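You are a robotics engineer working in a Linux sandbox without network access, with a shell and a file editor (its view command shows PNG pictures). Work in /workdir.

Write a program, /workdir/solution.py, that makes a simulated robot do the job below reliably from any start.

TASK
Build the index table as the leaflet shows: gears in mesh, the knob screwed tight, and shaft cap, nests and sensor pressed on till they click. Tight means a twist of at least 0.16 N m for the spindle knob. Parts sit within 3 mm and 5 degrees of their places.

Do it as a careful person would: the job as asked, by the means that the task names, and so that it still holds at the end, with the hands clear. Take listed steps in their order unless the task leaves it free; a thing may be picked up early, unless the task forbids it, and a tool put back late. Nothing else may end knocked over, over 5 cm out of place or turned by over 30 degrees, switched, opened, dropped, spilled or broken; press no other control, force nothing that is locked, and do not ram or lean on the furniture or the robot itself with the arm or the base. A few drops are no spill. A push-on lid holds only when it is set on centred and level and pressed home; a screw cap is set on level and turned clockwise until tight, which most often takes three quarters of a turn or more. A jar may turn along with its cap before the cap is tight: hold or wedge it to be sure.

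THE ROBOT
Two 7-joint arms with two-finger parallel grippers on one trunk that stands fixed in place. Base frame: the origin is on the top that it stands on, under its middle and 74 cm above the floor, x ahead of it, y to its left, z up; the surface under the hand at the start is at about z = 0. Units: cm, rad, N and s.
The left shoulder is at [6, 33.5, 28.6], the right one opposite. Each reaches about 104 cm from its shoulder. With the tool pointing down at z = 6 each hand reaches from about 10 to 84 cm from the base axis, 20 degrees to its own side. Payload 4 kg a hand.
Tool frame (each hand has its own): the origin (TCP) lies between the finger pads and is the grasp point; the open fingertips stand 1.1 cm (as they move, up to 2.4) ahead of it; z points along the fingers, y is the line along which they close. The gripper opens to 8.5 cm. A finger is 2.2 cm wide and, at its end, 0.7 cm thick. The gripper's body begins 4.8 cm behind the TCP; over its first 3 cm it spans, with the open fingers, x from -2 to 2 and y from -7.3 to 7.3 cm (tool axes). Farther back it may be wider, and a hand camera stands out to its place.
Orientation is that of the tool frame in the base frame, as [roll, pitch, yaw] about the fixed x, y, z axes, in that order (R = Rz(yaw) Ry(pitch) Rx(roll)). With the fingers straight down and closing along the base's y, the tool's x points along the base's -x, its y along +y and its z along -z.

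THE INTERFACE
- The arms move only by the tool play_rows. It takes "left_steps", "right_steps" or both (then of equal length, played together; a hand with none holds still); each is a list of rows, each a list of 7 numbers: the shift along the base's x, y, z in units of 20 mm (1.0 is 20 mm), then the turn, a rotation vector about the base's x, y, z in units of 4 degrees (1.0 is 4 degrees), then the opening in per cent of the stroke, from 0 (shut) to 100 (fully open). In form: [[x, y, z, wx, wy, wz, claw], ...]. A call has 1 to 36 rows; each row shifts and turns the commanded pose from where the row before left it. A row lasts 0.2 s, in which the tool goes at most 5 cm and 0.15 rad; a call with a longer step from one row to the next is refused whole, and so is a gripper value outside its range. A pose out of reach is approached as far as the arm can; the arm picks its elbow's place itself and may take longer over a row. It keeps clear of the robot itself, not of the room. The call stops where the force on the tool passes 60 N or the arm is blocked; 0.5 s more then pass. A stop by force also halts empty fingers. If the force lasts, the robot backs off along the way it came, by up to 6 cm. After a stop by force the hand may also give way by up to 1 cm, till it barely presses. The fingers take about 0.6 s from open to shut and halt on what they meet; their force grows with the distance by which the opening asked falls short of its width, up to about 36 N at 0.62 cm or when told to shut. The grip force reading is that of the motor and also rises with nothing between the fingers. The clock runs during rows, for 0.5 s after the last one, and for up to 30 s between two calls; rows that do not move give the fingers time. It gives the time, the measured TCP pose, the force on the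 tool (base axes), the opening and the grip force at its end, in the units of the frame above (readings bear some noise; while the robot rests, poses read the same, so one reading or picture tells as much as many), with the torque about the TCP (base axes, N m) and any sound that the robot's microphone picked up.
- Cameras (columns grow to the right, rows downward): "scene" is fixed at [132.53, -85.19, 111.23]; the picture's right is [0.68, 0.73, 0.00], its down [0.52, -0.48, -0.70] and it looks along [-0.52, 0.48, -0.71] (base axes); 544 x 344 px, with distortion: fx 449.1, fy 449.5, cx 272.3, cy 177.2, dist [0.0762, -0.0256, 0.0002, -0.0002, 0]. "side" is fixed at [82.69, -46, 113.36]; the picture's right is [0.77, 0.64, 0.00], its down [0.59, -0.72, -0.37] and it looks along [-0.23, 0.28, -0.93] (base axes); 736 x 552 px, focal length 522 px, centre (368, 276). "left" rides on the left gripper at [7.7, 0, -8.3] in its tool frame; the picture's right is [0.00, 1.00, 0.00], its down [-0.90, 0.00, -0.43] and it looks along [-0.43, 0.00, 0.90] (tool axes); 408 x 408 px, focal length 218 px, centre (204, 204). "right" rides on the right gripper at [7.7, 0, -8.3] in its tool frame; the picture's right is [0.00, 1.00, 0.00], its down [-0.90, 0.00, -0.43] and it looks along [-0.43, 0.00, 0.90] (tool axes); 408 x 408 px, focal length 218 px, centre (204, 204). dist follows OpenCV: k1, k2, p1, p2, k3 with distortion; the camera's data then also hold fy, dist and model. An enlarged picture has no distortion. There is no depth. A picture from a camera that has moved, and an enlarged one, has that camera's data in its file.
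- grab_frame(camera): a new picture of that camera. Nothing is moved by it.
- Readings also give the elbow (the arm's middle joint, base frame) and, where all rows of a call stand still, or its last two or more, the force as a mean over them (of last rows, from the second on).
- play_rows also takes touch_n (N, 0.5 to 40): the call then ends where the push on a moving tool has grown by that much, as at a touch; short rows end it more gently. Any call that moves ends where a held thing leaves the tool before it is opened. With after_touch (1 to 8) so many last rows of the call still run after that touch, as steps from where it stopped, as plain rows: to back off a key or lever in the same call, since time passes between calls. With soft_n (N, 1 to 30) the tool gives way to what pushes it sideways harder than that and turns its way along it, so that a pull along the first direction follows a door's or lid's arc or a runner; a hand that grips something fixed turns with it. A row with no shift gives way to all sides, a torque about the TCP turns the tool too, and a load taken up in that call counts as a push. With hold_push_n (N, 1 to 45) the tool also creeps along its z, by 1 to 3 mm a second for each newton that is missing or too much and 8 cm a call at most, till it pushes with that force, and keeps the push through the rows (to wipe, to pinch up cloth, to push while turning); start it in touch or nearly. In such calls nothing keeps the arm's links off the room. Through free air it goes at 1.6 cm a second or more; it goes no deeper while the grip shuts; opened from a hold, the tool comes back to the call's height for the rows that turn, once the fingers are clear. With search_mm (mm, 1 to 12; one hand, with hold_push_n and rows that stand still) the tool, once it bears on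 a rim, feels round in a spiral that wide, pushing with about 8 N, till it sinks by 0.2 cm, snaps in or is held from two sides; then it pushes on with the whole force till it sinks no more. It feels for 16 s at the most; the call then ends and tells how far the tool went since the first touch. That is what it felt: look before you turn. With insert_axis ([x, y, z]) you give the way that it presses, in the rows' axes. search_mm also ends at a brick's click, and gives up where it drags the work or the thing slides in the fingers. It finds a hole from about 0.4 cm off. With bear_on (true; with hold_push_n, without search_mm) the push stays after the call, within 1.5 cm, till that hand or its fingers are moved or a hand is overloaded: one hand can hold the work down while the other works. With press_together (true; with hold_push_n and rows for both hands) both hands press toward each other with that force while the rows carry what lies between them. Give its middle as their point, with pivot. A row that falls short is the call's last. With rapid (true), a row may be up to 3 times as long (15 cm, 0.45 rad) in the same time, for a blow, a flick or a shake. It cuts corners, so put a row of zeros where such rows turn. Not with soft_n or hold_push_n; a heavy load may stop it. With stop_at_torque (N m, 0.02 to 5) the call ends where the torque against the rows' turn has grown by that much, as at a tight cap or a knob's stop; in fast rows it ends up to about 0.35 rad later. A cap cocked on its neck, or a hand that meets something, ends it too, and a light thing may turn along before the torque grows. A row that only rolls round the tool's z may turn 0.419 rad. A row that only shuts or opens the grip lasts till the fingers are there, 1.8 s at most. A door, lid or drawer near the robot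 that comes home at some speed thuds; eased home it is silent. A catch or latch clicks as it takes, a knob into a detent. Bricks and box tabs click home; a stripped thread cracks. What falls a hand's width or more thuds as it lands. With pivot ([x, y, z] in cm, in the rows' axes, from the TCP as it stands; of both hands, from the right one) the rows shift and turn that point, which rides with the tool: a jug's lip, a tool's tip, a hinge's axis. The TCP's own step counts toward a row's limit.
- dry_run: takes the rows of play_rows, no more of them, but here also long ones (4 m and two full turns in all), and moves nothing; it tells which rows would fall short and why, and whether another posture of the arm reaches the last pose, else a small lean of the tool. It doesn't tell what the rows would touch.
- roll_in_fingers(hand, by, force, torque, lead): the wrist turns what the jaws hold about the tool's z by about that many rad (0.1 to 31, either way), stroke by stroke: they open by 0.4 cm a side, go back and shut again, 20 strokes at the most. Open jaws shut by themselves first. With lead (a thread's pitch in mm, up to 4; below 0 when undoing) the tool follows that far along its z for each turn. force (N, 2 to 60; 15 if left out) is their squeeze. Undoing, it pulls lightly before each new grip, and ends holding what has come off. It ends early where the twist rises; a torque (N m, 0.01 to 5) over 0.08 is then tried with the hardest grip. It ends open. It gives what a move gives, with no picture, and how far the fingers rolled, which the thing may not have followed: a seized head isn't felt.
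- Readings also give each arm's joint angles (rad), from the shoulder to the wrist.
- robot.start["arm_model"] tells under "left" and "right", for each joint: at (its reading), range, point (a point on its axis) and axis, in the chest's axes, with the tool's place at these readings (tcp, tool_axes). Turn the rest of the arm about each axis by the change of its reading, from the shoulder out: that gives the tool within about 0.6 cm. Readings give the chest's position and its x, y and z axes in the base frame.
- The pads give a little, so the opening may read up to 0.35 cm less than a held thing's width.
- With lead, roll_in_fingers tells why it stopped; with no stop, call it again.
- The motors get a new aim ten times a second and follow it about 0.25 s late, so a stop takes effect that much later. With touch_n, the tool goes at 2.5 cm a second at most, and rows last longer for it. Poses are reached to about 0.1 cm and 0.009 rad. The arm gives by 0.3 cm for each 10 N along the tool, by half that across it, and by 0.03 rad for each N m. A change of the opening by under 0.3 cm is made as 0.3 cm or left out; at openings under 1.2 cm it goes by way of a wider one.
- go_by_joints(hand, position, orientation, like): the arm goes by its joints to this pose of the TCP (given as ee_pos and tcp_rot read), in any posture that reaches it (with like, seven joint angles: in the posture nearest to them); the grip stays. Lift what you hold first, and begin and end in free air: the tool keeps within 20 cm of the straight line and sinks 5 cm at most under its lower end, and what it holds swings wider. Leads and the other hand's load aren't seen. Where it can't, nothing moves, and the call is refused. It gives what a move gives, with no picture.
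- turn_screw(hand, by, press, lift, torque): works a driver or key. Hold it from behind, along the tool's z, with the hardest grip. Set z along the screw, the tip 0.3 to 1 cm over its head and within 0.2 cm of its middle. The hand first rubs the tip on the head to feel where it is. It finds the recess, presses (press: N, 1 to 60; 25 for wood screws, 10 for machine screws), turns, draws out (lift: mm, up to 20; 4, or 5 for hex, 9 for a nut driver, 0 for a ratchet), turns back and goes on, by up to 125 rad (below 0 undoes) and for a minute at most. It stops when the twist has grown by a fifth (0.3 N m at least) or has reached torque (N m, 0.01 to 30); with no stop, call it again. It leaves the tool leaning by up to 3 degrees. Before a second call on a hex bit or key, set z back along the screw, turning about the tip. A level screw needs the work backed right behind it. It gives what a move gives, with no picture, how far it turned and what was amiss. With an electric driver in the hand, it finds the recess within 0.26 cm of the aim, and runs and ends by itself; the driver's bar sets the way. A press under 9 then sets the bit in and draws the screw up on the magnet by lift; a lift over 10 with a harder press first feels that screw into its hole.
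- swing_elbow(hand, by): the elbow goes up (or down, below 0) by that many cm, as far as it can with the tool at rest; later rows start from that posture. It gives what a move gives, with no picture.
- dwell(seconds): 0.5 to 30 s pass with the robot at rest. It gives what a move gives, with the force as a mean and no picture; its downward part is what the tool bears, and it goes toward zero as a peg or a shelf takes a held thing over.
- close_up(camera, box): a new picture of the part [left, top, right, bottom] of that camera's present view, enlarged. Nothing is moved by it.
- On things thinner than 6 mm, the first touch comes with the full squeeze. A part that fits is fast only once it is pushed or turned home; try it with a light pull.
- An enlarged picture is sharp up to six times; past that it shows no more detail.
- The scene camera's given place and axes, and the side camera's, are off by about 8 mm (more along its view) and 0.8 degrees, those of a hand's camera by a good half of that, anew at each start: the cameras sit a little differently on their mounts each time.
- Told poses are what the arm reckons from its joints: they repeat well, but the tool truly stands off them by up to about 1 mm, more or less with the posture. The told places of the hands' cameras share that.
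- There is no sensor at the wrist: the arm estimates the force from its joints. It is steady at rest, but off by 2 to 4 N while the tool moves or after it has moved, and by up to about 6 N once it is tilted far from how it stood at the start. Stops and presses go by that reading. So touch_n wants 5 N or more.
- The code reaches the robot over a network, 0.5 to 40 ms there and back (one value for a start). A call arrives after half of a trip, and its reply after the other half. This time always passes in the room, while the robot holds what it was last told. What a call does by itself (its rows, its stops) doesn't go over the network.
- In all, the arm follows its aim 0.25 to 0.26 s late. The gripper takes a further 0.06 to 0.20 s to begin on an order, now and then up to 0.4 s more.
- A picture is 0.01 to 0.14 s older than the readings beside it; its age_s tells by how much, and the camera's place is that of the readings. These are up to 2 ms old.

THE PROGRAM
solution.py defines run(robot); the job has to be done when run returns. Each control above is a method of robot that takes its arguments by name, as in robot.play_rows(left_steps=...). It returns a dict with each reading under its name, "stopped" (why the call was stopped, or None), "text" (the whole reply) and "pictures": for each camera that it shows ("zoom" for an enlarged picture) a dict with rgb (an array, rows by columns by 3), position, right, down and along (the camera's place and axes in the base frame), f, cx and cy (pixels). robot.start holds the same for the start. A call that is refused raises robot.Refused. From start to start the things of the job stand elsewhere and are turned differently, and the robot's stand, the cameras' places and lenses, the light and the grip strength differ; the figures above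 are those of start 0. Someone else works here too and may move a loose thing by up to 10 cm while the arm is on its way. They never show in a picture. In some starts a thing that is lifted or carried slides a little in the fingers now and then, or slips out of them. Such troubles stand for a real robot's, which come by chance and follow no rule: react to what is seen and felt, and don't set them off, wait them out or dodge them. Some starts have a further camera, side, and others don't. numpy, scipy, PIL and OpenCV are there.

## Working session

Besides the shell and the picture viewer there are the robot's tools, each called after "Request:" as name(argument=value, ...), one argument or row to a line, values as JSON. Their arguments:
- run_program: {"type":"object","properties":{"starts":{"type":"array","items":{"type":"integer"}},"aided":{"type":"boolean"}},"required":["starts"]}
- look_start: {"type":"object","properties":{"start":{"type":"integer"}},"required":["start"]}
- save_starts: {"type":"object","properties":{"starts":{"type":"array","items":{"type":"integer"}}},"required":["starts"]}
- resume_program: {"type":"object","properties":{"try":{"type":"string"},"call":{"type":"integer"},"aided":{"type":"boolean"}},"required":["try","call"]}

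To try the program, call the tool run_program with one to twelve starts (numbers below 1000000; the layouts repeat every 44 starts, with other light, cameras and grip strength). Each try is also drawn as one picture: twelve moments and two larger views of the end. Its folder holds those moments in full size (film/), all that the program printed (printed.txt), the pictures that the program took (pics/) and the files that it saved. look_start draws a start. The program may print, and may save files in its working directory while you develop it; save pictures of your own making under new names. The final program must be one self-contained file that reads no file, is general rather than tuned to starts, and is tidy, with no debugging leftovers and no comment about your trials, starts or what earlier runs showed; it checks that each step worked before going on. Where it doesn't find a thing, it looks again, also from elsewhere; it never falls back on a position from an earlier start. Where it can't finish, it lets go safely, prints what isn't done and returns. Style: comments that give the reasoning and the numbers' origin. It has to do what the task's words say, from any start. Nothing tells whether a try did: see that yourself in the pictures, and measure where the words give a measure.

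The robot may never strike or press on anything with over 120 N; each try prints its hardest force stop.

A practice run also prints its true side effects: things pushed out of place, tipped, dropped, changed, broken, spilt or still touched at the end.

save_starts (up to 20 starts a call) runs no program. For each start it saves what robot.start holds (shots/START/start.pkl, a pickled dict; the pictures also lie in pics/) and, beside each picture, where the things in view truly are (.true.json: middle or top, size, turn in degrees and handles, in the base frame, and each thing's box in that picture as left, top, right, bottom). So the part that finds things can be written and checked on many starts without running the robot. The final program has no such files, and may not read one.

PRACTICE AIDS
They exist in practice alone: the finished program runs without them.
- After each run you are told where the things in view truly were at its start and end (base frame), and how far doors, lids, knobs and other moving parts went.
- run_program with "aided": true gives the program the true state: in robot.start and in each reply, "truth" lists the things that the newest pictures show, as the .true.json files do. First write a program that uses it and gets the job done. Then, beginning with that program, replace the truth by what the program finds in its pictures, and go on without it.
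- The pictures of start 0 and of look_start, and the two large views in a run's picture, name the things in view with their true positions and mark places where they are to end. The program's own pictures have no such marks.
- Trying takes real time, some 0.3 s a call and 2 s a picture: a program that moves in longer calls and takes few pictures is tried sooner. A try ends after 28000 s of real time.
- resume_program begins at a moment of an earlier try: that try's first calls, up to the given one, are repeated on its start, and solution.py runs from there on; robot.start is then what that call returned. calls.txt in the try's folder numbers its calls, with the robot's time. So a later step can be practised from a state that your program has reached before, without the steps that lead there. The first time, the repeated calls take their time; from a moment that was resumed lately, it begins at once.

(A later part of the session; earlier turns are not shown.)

Request:
run_program(
  starts=[174,183,184,185,186,187,188,189,190,191,192,193],
)

```text
start 174: the program ran to its end; ended at 769 s after 320 calls; force stops 0; side effects: none; picture: runs/027_start174/film.png
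truly, at the start (base frame, cm): bearing middle [34.4, 4.2, 0.5], turned -8.0 degrees; large gear middle [19.0, -2.8, 2.6], turned -116.0 degrees; small gear middle [5.2, 17.5, 0.7], turned -41.0 degrees; index disc middle [53.4, 38.1, 1.2], turned 136.0 degrees; collar middle [17.6, 18.2, 0.5], turned -155.0 degrees; shaft cap middle [7.8, -7.7, 0.7], turned -125.0 degrees; spindle knob middle [14.8, 25.5, 1.0], turned -105.0 degrees; position sensor middle [24.1, 6.6, 2.3], turned 22.0 degrees; workpiece nest middle [48.8, 18.5, 0.9], turned 103.0 degrees; workpiece nest middle [66.6, 33.5, 0.9], turned -29.0 degrees; workpiece nest middle [35.7, 39.8, 0.9], turned -42.0 degrees; workpiece nest middle [59.7, 64.3, 0.9], turned 88.0 degrees; leaflet middle [52.2, -4.3, 13.3], turned -130.0 degrees
truly, at the end (base frame, cm): bearing middle [36.1, 23.3, 3.5], turned 87.0 degrees; large gear middle [36.1, 23.4, 6.6], turned -45.0 degrees; small gear middle [30.9, 18.2, 4.5], turned -162.0 degrees; index disc middle [36.2, 23.4, 8.2], turned 135.0 degrees; collar middle [36.1, 23.4, 9.8], turned -101.0 degrees; shaft cap middle [30.9, 18.2, 6.0], turned -48.0 degrees; spindle knob middle [36.1, 23.3, 11.5], turned -26.0 degrees; position sensor middle [37.1, 32.9, 5.9], turned 151.0 degrees; workpiece nest middle [39.9, 19.6, 8.7], turned -116.0 degrees; workpiece nest middle [32.4, 27.1, 8.7], turned -61.0 degrees; workpiece nest middle [32.4, 19.6, 8.7], turned 19.0 degrees; workpiece nest middle [39.9, 27.1, 8.7], turned 66.0 degrees
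The index table is built.
real 913 cpu 51 rss 218

start 183: the program ran to its end; ended at 821 s after 335 calls; force stops 0; side effects: none; picture: runs/027_start183/film.png
truly, at the start (base frame, cm): bearing middle [2.8, -14.5, 0.5], turned -116.0 degrees; large gear middle [28.1, -16.3, 2.6], turned 92.0 degrees; small gear middle [31.0, 3.2, 0.7], turned 98.0 degrees; index disc middle [55.7, 40.0, 1.2], turned 53.0 degrees; collar middle [19.8, 24.8, 0.5], turned 26.0 degrees; shaft cap middle [14.7, 14.8, 0.7], turned 11.0 degrees; spindle knob middle [19.6, 10.2, 1.0], turned 158.0 degrees; position sensor middle [8.2, -6.2, 2.3], turned -133.0 degrees; workpiece nest middle [47.1, 17.5, 0.9], turned -146.0 degrees; workpiece nest middle [70.1, 45.5, 0.9], turned 14.0 degrees; workpiece nest middle [37.6, 47.8, 0.9], turned 130.0 degrees; workpiece nest middle [28.8, 39.3, 0.9], turned 61.0 degrees; leaflet middle [54.5, 1.4, 13.3], turned -136.0 degrees
truly, at the end (base frame, cm): bearing middle [36.0, 23.4, 3.5], turned -5.0 degrees; large gear middle [36.0, 23.3, 6.6], turned 135.0 degrees; small gear middle [30.9, 18.1, 4.5], turned -133.0 degrees; index disc middle [36.0, 23.4, 8.2], turned 45.0 degrees; collar middle [36.0, 23.3, 9.8], turned 126.0 degrees; shaft cap middle [30.9, 18.2, 6.0], turned -11.0 degrees; spindle knob middle [36.1, 23.3, 11.5], turned 142.0 degrees; position sensor middle [37.1, 32.9, 5.9], turned 9.0 degrees; workpiece nest middle [32.2, 27.1, 8.7], turned -2.0 degrees; workpiece nest middle [32.2, 19.6, 8.7], turned 14.0 degrees; workpiece nest middle [39.7, 19.6, 8.7], turned 84.0 degrees; workpiece nest middle [39.7, 27.1, 8.7], turned 24.0 degrees
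The index table is built.
real 1006 cpu 57 rss 218

start 184: the program ran to its end; ended at 719 s after 308 calls; force stops 0; side effects: none; picture: runs/027_start184/film.png
truly, at the start (base frame, cm): bearing middle [20.0, -23.6, 0.5], turned 108.0 degrees; large gear middle [42.2, -14.7, 2.6], turned 17.0 degrees; small gear middle [7.1, 5.3, 0.7], turned -86.0 degrees; index disc middle [38.7, 43.7, 1.2], turned -85.0 degrees; collar middle [30.8, -15.2, 0.5], turned -24.0 degrees; shaft cap middle [36.6, -1.9, 0.7], turned -86.0 degrees; spindle knob middle [44.3, 24.7, 1.0], turned -34.0 degrees; position sensor middle [21.7, -7.3, 2.3], turned 139.0 degrees; workpiece nest middle [26.1, 2.8, 0.9], turned -56.0 degrees; workpiece nest middle [20.5, 57.8, 0.9], turned 80.0 degrees; workpiece nest middle [23.6, 39.9, 0.9], turned 163.0 degrees; workpiece nest middle [19.2, 69.2, 0.9], turned -140.0 degrees; leaflet middle [59.7, 19.9, 13.3], turned -90.0 degrees
truly, at the end (base frame, cm): bearing middle [29.0, 22.0, 3.5], turned 156.0 degrees; large gear middle [29.0, 22.0, 6.6], turned -1.0 degrees; small gear middle [29.0, 14.6, 4.5], turned -116.0 degrees; index disc middle [29.1, 21.9, 8.2], turned -90.0 degrees; collar middle [29.0, 22.0, 9.8], turned 28.0 degrees; shaft cap middle [29.0, 14.7, 6.0], turned -78.0 degrees; spindle knob middle [29.0, 22.0, 11.5], turned -27.0 degrees; position sensor middle [23.0, 29.5, 5.9], turned -161.0 degrees; workpiece nest middle [34.4, 22.0, 8.7], turned 12.0 degrees; workpiece nest middle [29.1, 27.2, 8.7], turned -107.0 degrees; workpiece nest middle [23.8, 21.9, 8.7], turned 30.0 degrees; workpiece nest middle [29.1, 16.6, 8.7], turned 99.0 degrees
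The index table is built.
real 834 cpu 39 rss 218

start 185: the program ran to its end; ended at 767 s after 332 calls; force stops 0; side effects: none; picture: runs/027_start185/film.png
truly, at the start (base frame, cm): bearing middle [44.3, 18.3, 0.5], turned 3.0 degrees; large gear middle [37.5, -19.4, 2.6], turned -143.0 degrees; small gear middle [14.4, -0.9, 0.7], turned -163.0 degrees; index disc middle [38.0, 44.1, 1.2], turned -81.0 degrees; collar middle [16.8, -13.6, 0.5], turned 112.0 degrees; shaft cap middle [10.2, -21.9, 0.7], turned 142.0 degrees; spindle knob middle [41.5, 3.5, 1.0], turned -23.0 degrees; position sensor middle [32.7, -38.0, 2.3], turned -118.0 degrees; workpiece nest middle [30.1, 60.1, 0.9], turned 72.0 degrees; workpiece nest middle [43.7, 29.5, 0.9], turned -93.0 degrees; workpiece nest middle [15.7, 29.4, 0.9], turned -3.0 degrees; workpiece nest middle [19.1, 36.3, 0.9], turned -150.0 degrees; leaflet middle [60.1, 15.6, 13.3], turned -91.0 degrees
truly, at the end (base frame, cm): bearing middle [29.0, 17.0, 3.5], turned 5.0 degrees; large gear middle [29.0, 17.0, 6.6], turned -91.0 degrees; small gear middle [29.0, 9.6, 4.5], turned 118.0 degrees; index disc middle [29.0, 17.0, 8.2], turned -91.0 degrees; collar middle [29.0, 17.0, 9.8], turned 151.0 degrees; shaft cap middle [29.0, 9.7, 6.0], turned 38.0 degrees; spindle knob middle [29.0, 17.0, 11.5], turned 10.0 degrees; position sensor middle [23.0, 24.5, 5.9], turned 18.0 degrees; workpiece nest middle [29.1, 22.3, 8.7], turned -26.0 degrees; workpiece nest middle [34.3, 16.9, 8.7], turned -116.0 degrees; workpiece nest middle [28.9, 11.7, 8.7], turned -155.0 degrees; workpiece nest middle [23.7, 17.1, 8.7], turned -180.0 degrees
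The index table is built.
real 904 cpu 40 rss 218

start 186: the program ran to its end; ended at 759 s after 348 calls; force stops 0; side effects: none; picture: runs/027_start186/film.png
truly, at the start (base frame, cm): bearing middle [67.0, -26.4, 0.5], turned 107.0 degrees; large gear middle [88.5, -4.0, 2.6], turned -141.0 degrees; small gear middle [73.9, -8.4, 0.7], turned -163.0 degrees; index disc middle [21.4, 2.6, 1.2], turned -179.0 degrees; collar middle [52.1, -24.8, 0.5], turned -81.0 degrees; shaft cap middle [84.7, -18.7, 0.7], turned -127.0 degrees; spindle knob middle [38.0, 9.5, 1.0], turned -52.0 degrees; position sensor middle [80.3, 7.8, 2.3], turned -29.0 degrees; workpiece nest middle [53.3, 8.2, 0.9], turned 123.0 degrees; workpiece nest middle [7.2, -13.0, 0.9], turned 98.0 degrees; workpiece nest middle [16.7, -21.9, 0.9], turned 43.0 degrees; workpiece nest middle [25.0, -13.2, 0.9], turned 82.0 degrees; leaflet middle [57.8, 25.8, 13.3], turned -5.0 degrees
truly, at the end (base frame, cm): bearing middle [53.0, -6.0, 3.5], turned 137.0 degrees; large gear middle [53.0, -6.0, 6.6], turned -93.0 degrees; small gear middle [60.3, -6.0, 4.5], turned -168.0 degrees; index disc middle [53.0, -6.0, 8.2], turned -180.0 degrees; collar middle [53.0, -6.0, 9.8], turned -47.0 degrees; shaft cap middle [60.3, -6.0, 6.0], turned -121.0 degrees; spindle knob middle [53.0, -6.0, 11.5], turned -74.0 degrees; position sensor middle [45.5, -12.0, 5.9], turned -42.0 degrees; workpiece nest middle [47.7, -6.0, 8.7], turned 130.0 degrees; workpiece nest middle [58.3, -6.0, 8.7], turned 136.0 degrees; workpiece nest middle [53.0, -0.7, 8.7], turned 49.0 degrees; workpiece nest middle [53.0, -11.3, 8.7], turned 88.0 degrees; leaflet middle [57.8, 25.8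, 13.3], turned -5.0 degrees
The index table is built.
real 964 cpu 46 rss 218

start 187: the program ran to its end; ended at 1015 s after 477 calls; force stops 0; side effects: none; picture: runs/027_start187/film.png
truly, at the start (base frame, cm): bearing middle [79.1, -27.4, 0.5], turned 120.0 degrees; large gear middle [68.6, 2.6, 2.6], turned 35.0 degrees; small gear middle [82.2, -2.7, 0.7], turned -42.0 degrees; index disc middle [21.8, 3.4, 1.2], turned -93.0 degrees; collar middle [80.2, -10.4, 0.5], turned -130.0 degrees; shaft cap middle [48.8, -20.3, 0.7], turned -110.0 degrees; spindle knob middle [57.6, -21.1, 1.0], turned -58.0 degrees; position sensor middle [93.4, -5.0, 2.3], turned -121.0 degrees; workpiece nest middle [40.3, -21.8, 0.9], turned 37.0 degrees; workpiece nest middle [33.6, -19.7, 0.9], turned 89.0 degrees; workpiece nest middle [11.7, 18.0, 0.9], turned 111.0 degrees; workpiece nest middle [10.5, -13.0, 0.9], turned -15.0 degrees; leaflet middle [44.7, 25.0, 13.3], turned 1.0 degrees
truly, at the end (base frame, cm): bearing middle [43.0, -6.0, 3.5], turned 145.0 degrees; large gear middle [43.0, -6.0, 6.6], turned 3.0 degrees; small gear middle [50.3, -6.0, 4.5], turned -92.0 degrees; index disc middle [43.0, -5.9, 8.2], turned -178.0 degrees; collar middle [43.0, -6.0, 9.8], turned -131.0 degrees; shaft cap middle [50.3, -6.0, 6.0], turned -128.0 degrees; spindle knob middle [43.0, -6.0, 11.5], turned -65.0 degrees; position sensor middle [35.5, -12.0, 5.9], turned -152.0 degrees; workpiece nest middle [37.7, -6.1, 8.7], turned 155.0 degrees; workpiece nest middle [48.3, -5.8, 8.7], turned 16.0 degrees; workpiece nest middle [43.2, -11.2, 8.7], turned 26.0 degrees; workpiece nest middle [42.8, -0.6, 8.7], turned -6.0 degrees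; leaflet middle [44.7, 25.0, 13.3], turned 1.0 degrees
The index table is built.
real 1259 cpu 54 rss 218

start 188: the program ran to its end; ended at 808 s after 347 calls; force stops 0; side effects: none; picture: runs/027_start188/film.png
truly, at the start (base frame, cm): bearing middle [42.0, 36.3, 0.5], turned 96.0 degrees; large gear middle [49.1, -12.0, 2.6], turned 74.0 degrees; small gear middle [14.3, -9.1, 0.7], turned 75.0 degrees; index disc middle [36.4, 52.9, 1.2], turned -87.0 degrees; collar middle [24.8, -21.2, 0.5], turned -143.0 degrees; shaft cap middle [37.2, 4.3, 0.7], turned -143.0 degrees; spindle knob middle [30.2, 7.2, 1.0], turned -40.0 degrees; position sensor middle [23.4, -14.0, 2.3], turned 110.0 degrees; workpiece nest middle [7.6, 41.9, 0.9], turned 134.0 degrees; workpiece nest middle [15.6, 68.2, 0.9], turned 121.0 degrees; workpiece nest middle [16.0, 50.8, 0.9], turned 97.0 degrees; workpiece nest middle [25.4, 66.2, 0.9], turned 81.0 degrees; leaflet middle [60.4, 25.3, 13.3], turned -90.0 degrees
truly, at the end (base frame, cm): bearing middle [29.0, 27.0, 3.5], turned 23.0 degrees; large gear middle [29.0, 26.9, 6.6], turned 92.0 degrees; small gear middle [29.0, 19.6, 4.5], turned 80.0 degrees; index disc middle [29.0, 26.9, 8.2], turned -180.0 degrees; collar middle [29.0, 27.0, 9.8], turned -95.0 degrees; shaft cap middle [29.0, 19.7, 6.0], turned -128.0 degrees; spindle knob middle [29.0, 27.0, 11.5], turned 27.0 degrees; position sensor middle [23.0, 34.5, 5.9], turned 106.0 degrees; workpiece nest middle [29.0, 32.2, 8.7], turned 37.0 degrees; workpiece nest middle [23.7, 26.9, 8.7], turned -35.0 degrees; workpiece nest middle [34.3, 26.9, 8.7], turned -19.0 degrees; workpiece nest middle [29.0, 21.6, 8.7], turned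 -32.0 degrees
The index table is built.
real 941 cpu 39 rss 218

start 189: the program ran to its end; ended at 920 s after 396 calls; force stops 0; side effects: none; picture: runs/027_start189/film.png
truly, at the start (base frame, cm): bearing middle [8.6, 20.3, 0.5], turned -49.0 degrees; large gear middle [37.6, -19.2, 2.6], turned -48.0 degrees; small gear middle [8.9, -0.8, 0.7], turned -12.0 degrees; index disc middle [33.2, 45.6, 1.2], turned -11.0 degrees; collar middle [38.6, 21.6, 0.5], turned -168.0 degrees; shaft cap middle [10.9, -20.6, 0.7], turned 72.0 degrees; spindle knob middle [40.3, 6.8, 1.0], turned 122.0 degrees; position sensor middle [11.3, 11.8, 2.3], turned 141.0 degrees; workpiece nest middle [20.0, 42.7, 0.9], turned 22.0 degrees; workpiece nest middle [38.3, 31.2, 0.9], turned 3.0 degrees; workpiece nest middle [24.7, 62.2, 0.9], turned -80.0 degrees; workpiece nest middle [0.4, 48.4, 0.9], turned 150.0 degrees; leaflet middle [55.1, 12.7, 13.3], turned -90.0 degrees
truly, at the end (base frame, cm): bearing middle [24.0, 22.0, 3.5], turned -38.0 degrees; large gear middle [24.0, 22.0, 6.6], turned -3.0 degrees; small gear middle [24.0, 14.6, 4.5], turned -134.0 degrees; index disc middle [24.0, 22.0, 8.2], turned -90.0 degrees; collar middle [24.0, 22.0, 9.8], turned -150.0 degrees; shaft cap middle [24.0, 14.7, 6.0], turned 13.0 degrees; spindle knob middle [24.0, 22.0, 11.5], turned -127.0 degrees; position sensor middle [18.0, 29.5, 5.9], turned -76.0 degrees; workpiece nest middle [24.0, 27.3, 8.7], turned 19.0 degrees; workpiece nest middle [29.3, 21.9, 8.7], turned -19.0 degrees; workpiece nest middle [24.0, 16.7, 8.7], turned 161.0 degrees; workpiece nest middle [18.7, 22.0, 8.7], turned -59.0 degrees
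The index table is built.
real 1102 cpu 49 rss 218

start 190: the program ran to its end; ended at 829 s after 355 calls; force stops 0; side effects: none; picture: runs/027_start190/film.png
truly, at the start (base frame, cm): bearing middle [17.8, 2.7, 0.5], turned 15.0 degrees; large gear middle [26.0, -12.2, 2.6], turned -59.0 degrees; small gear middle [8.5, 5.7, 0.7], turned 162.0 degrees; index disc middle [35.4, 44.5, 1.2], turned 146.0 degrees; collar middle [31.3, 0.1, 0.5], turned 154.0 degrees; shaft cap middle [9.9, -8.3, 0.7], turned 7.0 degrees; spindle knob middle [42.7, 6.6, 1.0], turned -68.0 degrees; position sensor middle [10.9, -23.3, 2.3], turned -6.0 degrees; workpiece nest middle [13.9, 40.4, 0.9], turned -149.0 degrees; workpiece nest middle [10.9, 62.2, 0.9], turned 65.0 degrees; workpiece nest middle [15.4, 47.8, 0.9], turned -156.0 degrees; workpiece nest middle [18.8, 62.3, 0.9], turned -74.0 degrees; leaflet middle [59.3, 17.4, 13.3], turned -91.0 degrees
truly, at the end (base frame, cm): bearing middle [29.0, 22.0, 3.5], turned 7.0 degrees; large gear middle [29.0, 22.0, 6.6], turned -2.0 degrees; small gear middle [29.0, 14.6, 4.5], turned 171.0 degrees; index disc middle [29.1, 22.0, 8.2], turned 89.0 degrees; collar middle [29.0, 22.0, 9.8], turned -170.0 degrees; shaft cap middle [29.0, 14.7, 6.0], turned 61.0 degrees; spindle knob middle [29.0, 22.0, 11.5], turned -17.0 degrees; position sensor middle [23.0, 29.5, 5.9], turned -43.0 degrees; workpiece nest middle [23.8, 22.1, 8.7], turned 110.0 degrees; workpiece nest middle [34.4, 21.9, 8.7], turned -40.0 degrees; workpiece nest middle [29.2, 27.3, 8.7], turned 108.0 degrees; workpiece nest middle [29.0, 16.7, 8.7], turned -177.0 degrees
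The index table is built.
real 1010 cpu 42 rss 218

start 191: the program ran to its end; ended at 924 s after 398 calls; force stops 0; side effects: none; picture: runs/027_start191/film.png
truly, at the start (base frame, cm): bearing middle [73.5, -23.1, 0.5], turned -72.0 degrees; large gear middle [94.2, -14.8, 2.6], turned -85.0 degrees; small gear middle [74.4, 0.1, 0.7], turned -62.0 degrees; index disc middle [29.4, -3.4, 1.2], turned 178.0 degrees; collar middle [49.2, 4.3, 0.5], turned -97.0 degrees; shaft cap middle [76.8, -6.7, 0.7], turned -130.0 degrees; spindle knob middle [51.7, -20.6, 1.0], turned -76.0 degrees; position sensor middle [67.2, 2.9, 2.3], turned 152.0 degrees; workpiece nest middle [40.9, -26.2, 0.9], turned -76.0 degrees; workpiece nest middle [39.2, 9.5, 0.9], turned -42.0 degrees; workpiece nest middle [11.3, -5.6, 0.9], turned 146.0 degrees; workpiece nest middle [28.8, -23.8, 0.9], turned -146.0 degrees; leaflet middle [56.3, 24.6, 13.3], turned -2.0 degrees
truly, at the end (base frame, cm): bearing middle [53.0, -6.0, 3.5], turned -39.0 degrees; large gear middle [53.0, -6.0, 6.6], turned 3.0 degrees; small gear middle [60.3, -6.0, 4.5], turned -68.0 degrees; index disc middle [53.0, -6.0, 8.2], turned -180.0 degrees; collar middle [53.0, -6.0, 9.8], turned -59.0 degrees; shaft cap middle [60.3, -6.0, 6.0], turned 22.0 degrees; spindle knob middle [53.0, -6.0, 11.5], turned -59.0 degrees; position sensor middle [45.5, -12.0, 5.9], turned 159.0 degrees; workpiece nest middle [47.7, -6.0, 8.7], turned -53.0 degrees; workpiece nest middle [53.0, -11.3, 8.7], turned -5.0 degrees; workpiece nest middle [58.3, -5.9, 8.7], turned -175.0 degrees; workpiece nest middle [52.9, -0.7, 8.7], turned -128.0 degrees; leaflet middle [56.3, 24.6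, 13.3], turned -2.0 degrees
The index table is built.
real 1137 cpu 75 rss 218

start 192: the program ran to its end; ended at 968 s after 411 calls; force stops 0; side effects: none; picture: runs/027_start192/film.png
truly, at the start (base frame, cm): bearing middle [4.8, 21.4, 0.5], turned 17.0 degrees; large gear middle [15.1, -8.4, 2.6], turned -58.0 degrees; small gear middle [15.3, 26.7, 0.7], turned 117.0 degrees; index disc middle [67.3, 40.7, 1.2], turned -19.0 degrees; collar middle [52.1, 17.4, 0.5], turned -134.0 degrees; shaft cap middle [27.8, 9.6, 0.7], turned 96.0 degrees; spindle knob middle [23.1, 4.4, 1.0], turned -106.0 degrees; position sensor middle [34.5, 7.3, 2.3], turned 179.0 degrees; workpiece nest middle [25.8, 40.7, 0.9], turned 140.0 degrees; workpiece nest middle [37.9, 48.6, 0.9], turned -14.0 degrees; workpiece nest middle [43.1, 42.1, 0.9], turned -60.0 degrees; workpiece nest middle [48.5, 52.2, 0.9], turned -154.0 degrees; leaflet middle [53.3, -3.6, 13.3], turned -133.0 degrees
truly, at the end (base frame, cm): bearing middle [36.1, 23.3, 3.5], turned -168.0 degrees; large gear middle [36.1, 23.3, 6.6], turned 43.0 degrees; small gear middle [30.8, 18.2, 4.5], turned -54.0 degrees; index disc middle [36.1, 23.3, 8.2], turned -45.0 degrees; collar middle [36.1, 23.3, 9.8], turned -133.0 degrees; shaft cap middle [30.9, 18.2, 6.0], turned 164.0 degrees; spindle knob middle [36.1, 23.3, 11.5], turned -57.0 degrees; position sensor middle [37.1, 32.9, 5.9], turned -16.0 degrees; workpiece nest middle [32.3, 27.0, 8.7], turned -157.0 degrees; workpiece nest middle [39.8, 27.0, 8.7], turned -29.0 degrees; workpiece nest middle [39.9, 19.5, 8.7], turned -91.0 degrees; workpiece nest middle [32.4, 19.5, 8.7], turned -169.0 degrees
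The index table is built.
real 1163 cpu 69 rss 218

start 193: the program ran to its end; ended at 787 s after 328 calls; force stops 0; side effects: none; picture: runs/027_start193/film.png
truly, at the start (base frame, cm): bearing middle [22.5, -5.6, 0.5], turned -61.0 degrees; large gear middle [13.6, -19.0, 2.6], turned -30.0 degrees; small gear middle [30.2, -2.6, 0.7], turned -165.0 degrees; index disc middle [48.7, 24.3, 1.2], turned 87.0 degrees; collar middle [8.5, -6.8, 0.5], turned -45.0 degrees; shaft cap middle [13.1, 30.4, 0.7], turned -152.0 degrees; spindle knob middle [24.4, 30.5, 1.0], turned 28.0 degrees; position sensor middle [16.8, -0.4, 2.3], turned 136.0 degrees; workpiece nest middle [42.2, 7.6, 0.9], turned -138.0 degrees; workpiece nest middle [41.1, 43.7, 0.9], turned 92.0 degrees; workpiece nest middle [30.2, 33.9, 0.9], turned 6.0 degrees; workpiece nest middle [43.4, 52.9, 0.9], turned -73.0 degrees; leaflet middle [46.8, -12.2, 13.3], turned -135.0 degrees
truly, at the end (base frame, cm): bearing middle [29.0, 16.3, 3.5], turned -38.0 degrees; large gear middle [29.0, 16.3, 6.6], turned -45.0 degrees; small gear middle [23.8, 11.1, 4.5], turned 177.0 degrees; index disc middle [28.9, 16.3, 8.2], turned 45.0 degrees; collar middle [29.0, 16.2, 9.8], turned -15.0 degrees; shaft cap middle [23.8, 11.1, 6.0], turned -44.0 degrees; spindle knob middle [29.0, 16.3, 11.5], turned 116.0 degrees; position sensor middle [30.1, 25.8, 5.9], turned 158.0 degrees; workpiece nest middle [32.7, 20.1, 8.7], turned -168.0 degrees; workpiece nest middle [25.2, 12.5, 8.7], turned -21.0 degrees; workpiece nest middle [25.2, 20.0, 8.7], turned 30.0 degrees; workpiece nest middle [32.7, 12.6, 8.7], turned -140.0 degrees
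The index table is built.
real 922 cpu 55 rss 218
```

```bash
cd /workdir; grep TROUBLE runs/027_start*/dev.txt | head -50; ls runs | tail -20; wc -l src/*
```

```text
runs/027_start174/dev.txt:  TROUBLE the nest can't be set on as it is held
runs/027_start183/dev.txt:  TROUBLE the left hand was stopped on its way up
runs/027_start184/dev.txt:  TROUBLE the fingers didn't get the collar
runs/027_start185/dev.txt:  TROUBLE the nest has to be taken another way
runs/027_start186/dev.txt:  TROUBLE the right hand was stopped on its way up
runs/027_start187/dev.txt:  TROUBLE the large gear has to be taken another way
runs/027_start187/dev.txt:  TROUBLE the left hand was stopped on its way up
runs/027_start187/dev.txt:  TROUBLE the shaft cap can't be set on as it is held
runs/027_start187/dev.txt:  TROUBLE the right hand was stopped on its way up
runs/027_start187/dev.txt:  TROUBLE the nest can't be set on as it is held
runs/027_start187/dev.txt:  TROUBLE the right hand was stopped on its way up
runs/027_start187/dev.txt:  TROUBLE the right arm was stopped on its way: stopped (right hand): the held thing left the tool; the commanded pose is now the measured one
runs/027_start189/dev.txt:  TROUBLE the right hand was stopped on its way up
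runs/027_start191/dev.txt:  TROUBLE the small gear didn't get down to the bench
runs/027_start191/dev.txt:  TROUBLE the right arm was stopped on its way: stopped (right hand): the held thing left the tool; the commanded pose is now the measured one
runs/027_start191/dev.txt:  TROUBLE the shaft cap has to be taken another way
runs/027_start191/dev.txt:  TROUBLE the left arm was stopped on its way: stopped (left hand): the held thing left the tool; the commanded pose is now the measured one
runs/027_start191/dev.txt:  TROUBLE the left hand was stopped on its way up
runs/027_start192/dev.txt:  TROUBLE the shaft cap has to be taken another way
runs/027_start193/dev.txt:  TROUBLE the fingers didn't get the bearing
025_start176
025_start177
025_start178
025_start179
025_start180
025_start181
025_start182
026_start174
027_start174
027_start183
027_start184
027_start185
027_start186
027_start187
027_start188
027_start189
027_start190
027_start191
027_start192
027_start193
   399 src/10_head.py
   399 src/20_vision.py
   116 src/30_body.py
   361 src/40_arm.py
   188 src/50_look.py
   519 src/60_job.py
  1982 total
```

```bash
cd /workdir; cat dev/build.sh; dev/build.sh; wc solution.py; python dev/undef.py dev/core.py | tail -3; grep -n -i -E "open\(|pickle|truth|import " solution.py
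```

```text
#!/bin/bash
# usage: build.sh [extra files appended]
cd /workdir; cat src/[0-9]*.py "$@" > solution.py; cat src/[0-9]*.py > dev/core.py
  1982  13092 103047 solution.py
unused globals ['run']
unused methods []
long []
12:import re
13:from dataclasses import dataclass, field
14:from functools import lru_cache, partial
15:from itertools import product
17:import cv2
18:import numpy as np
19:from scipy.optimize import least_squares
20:from scipy.sparse.csgraph import dijkstra
21:from scipy.spatial.transform import Rotation
```

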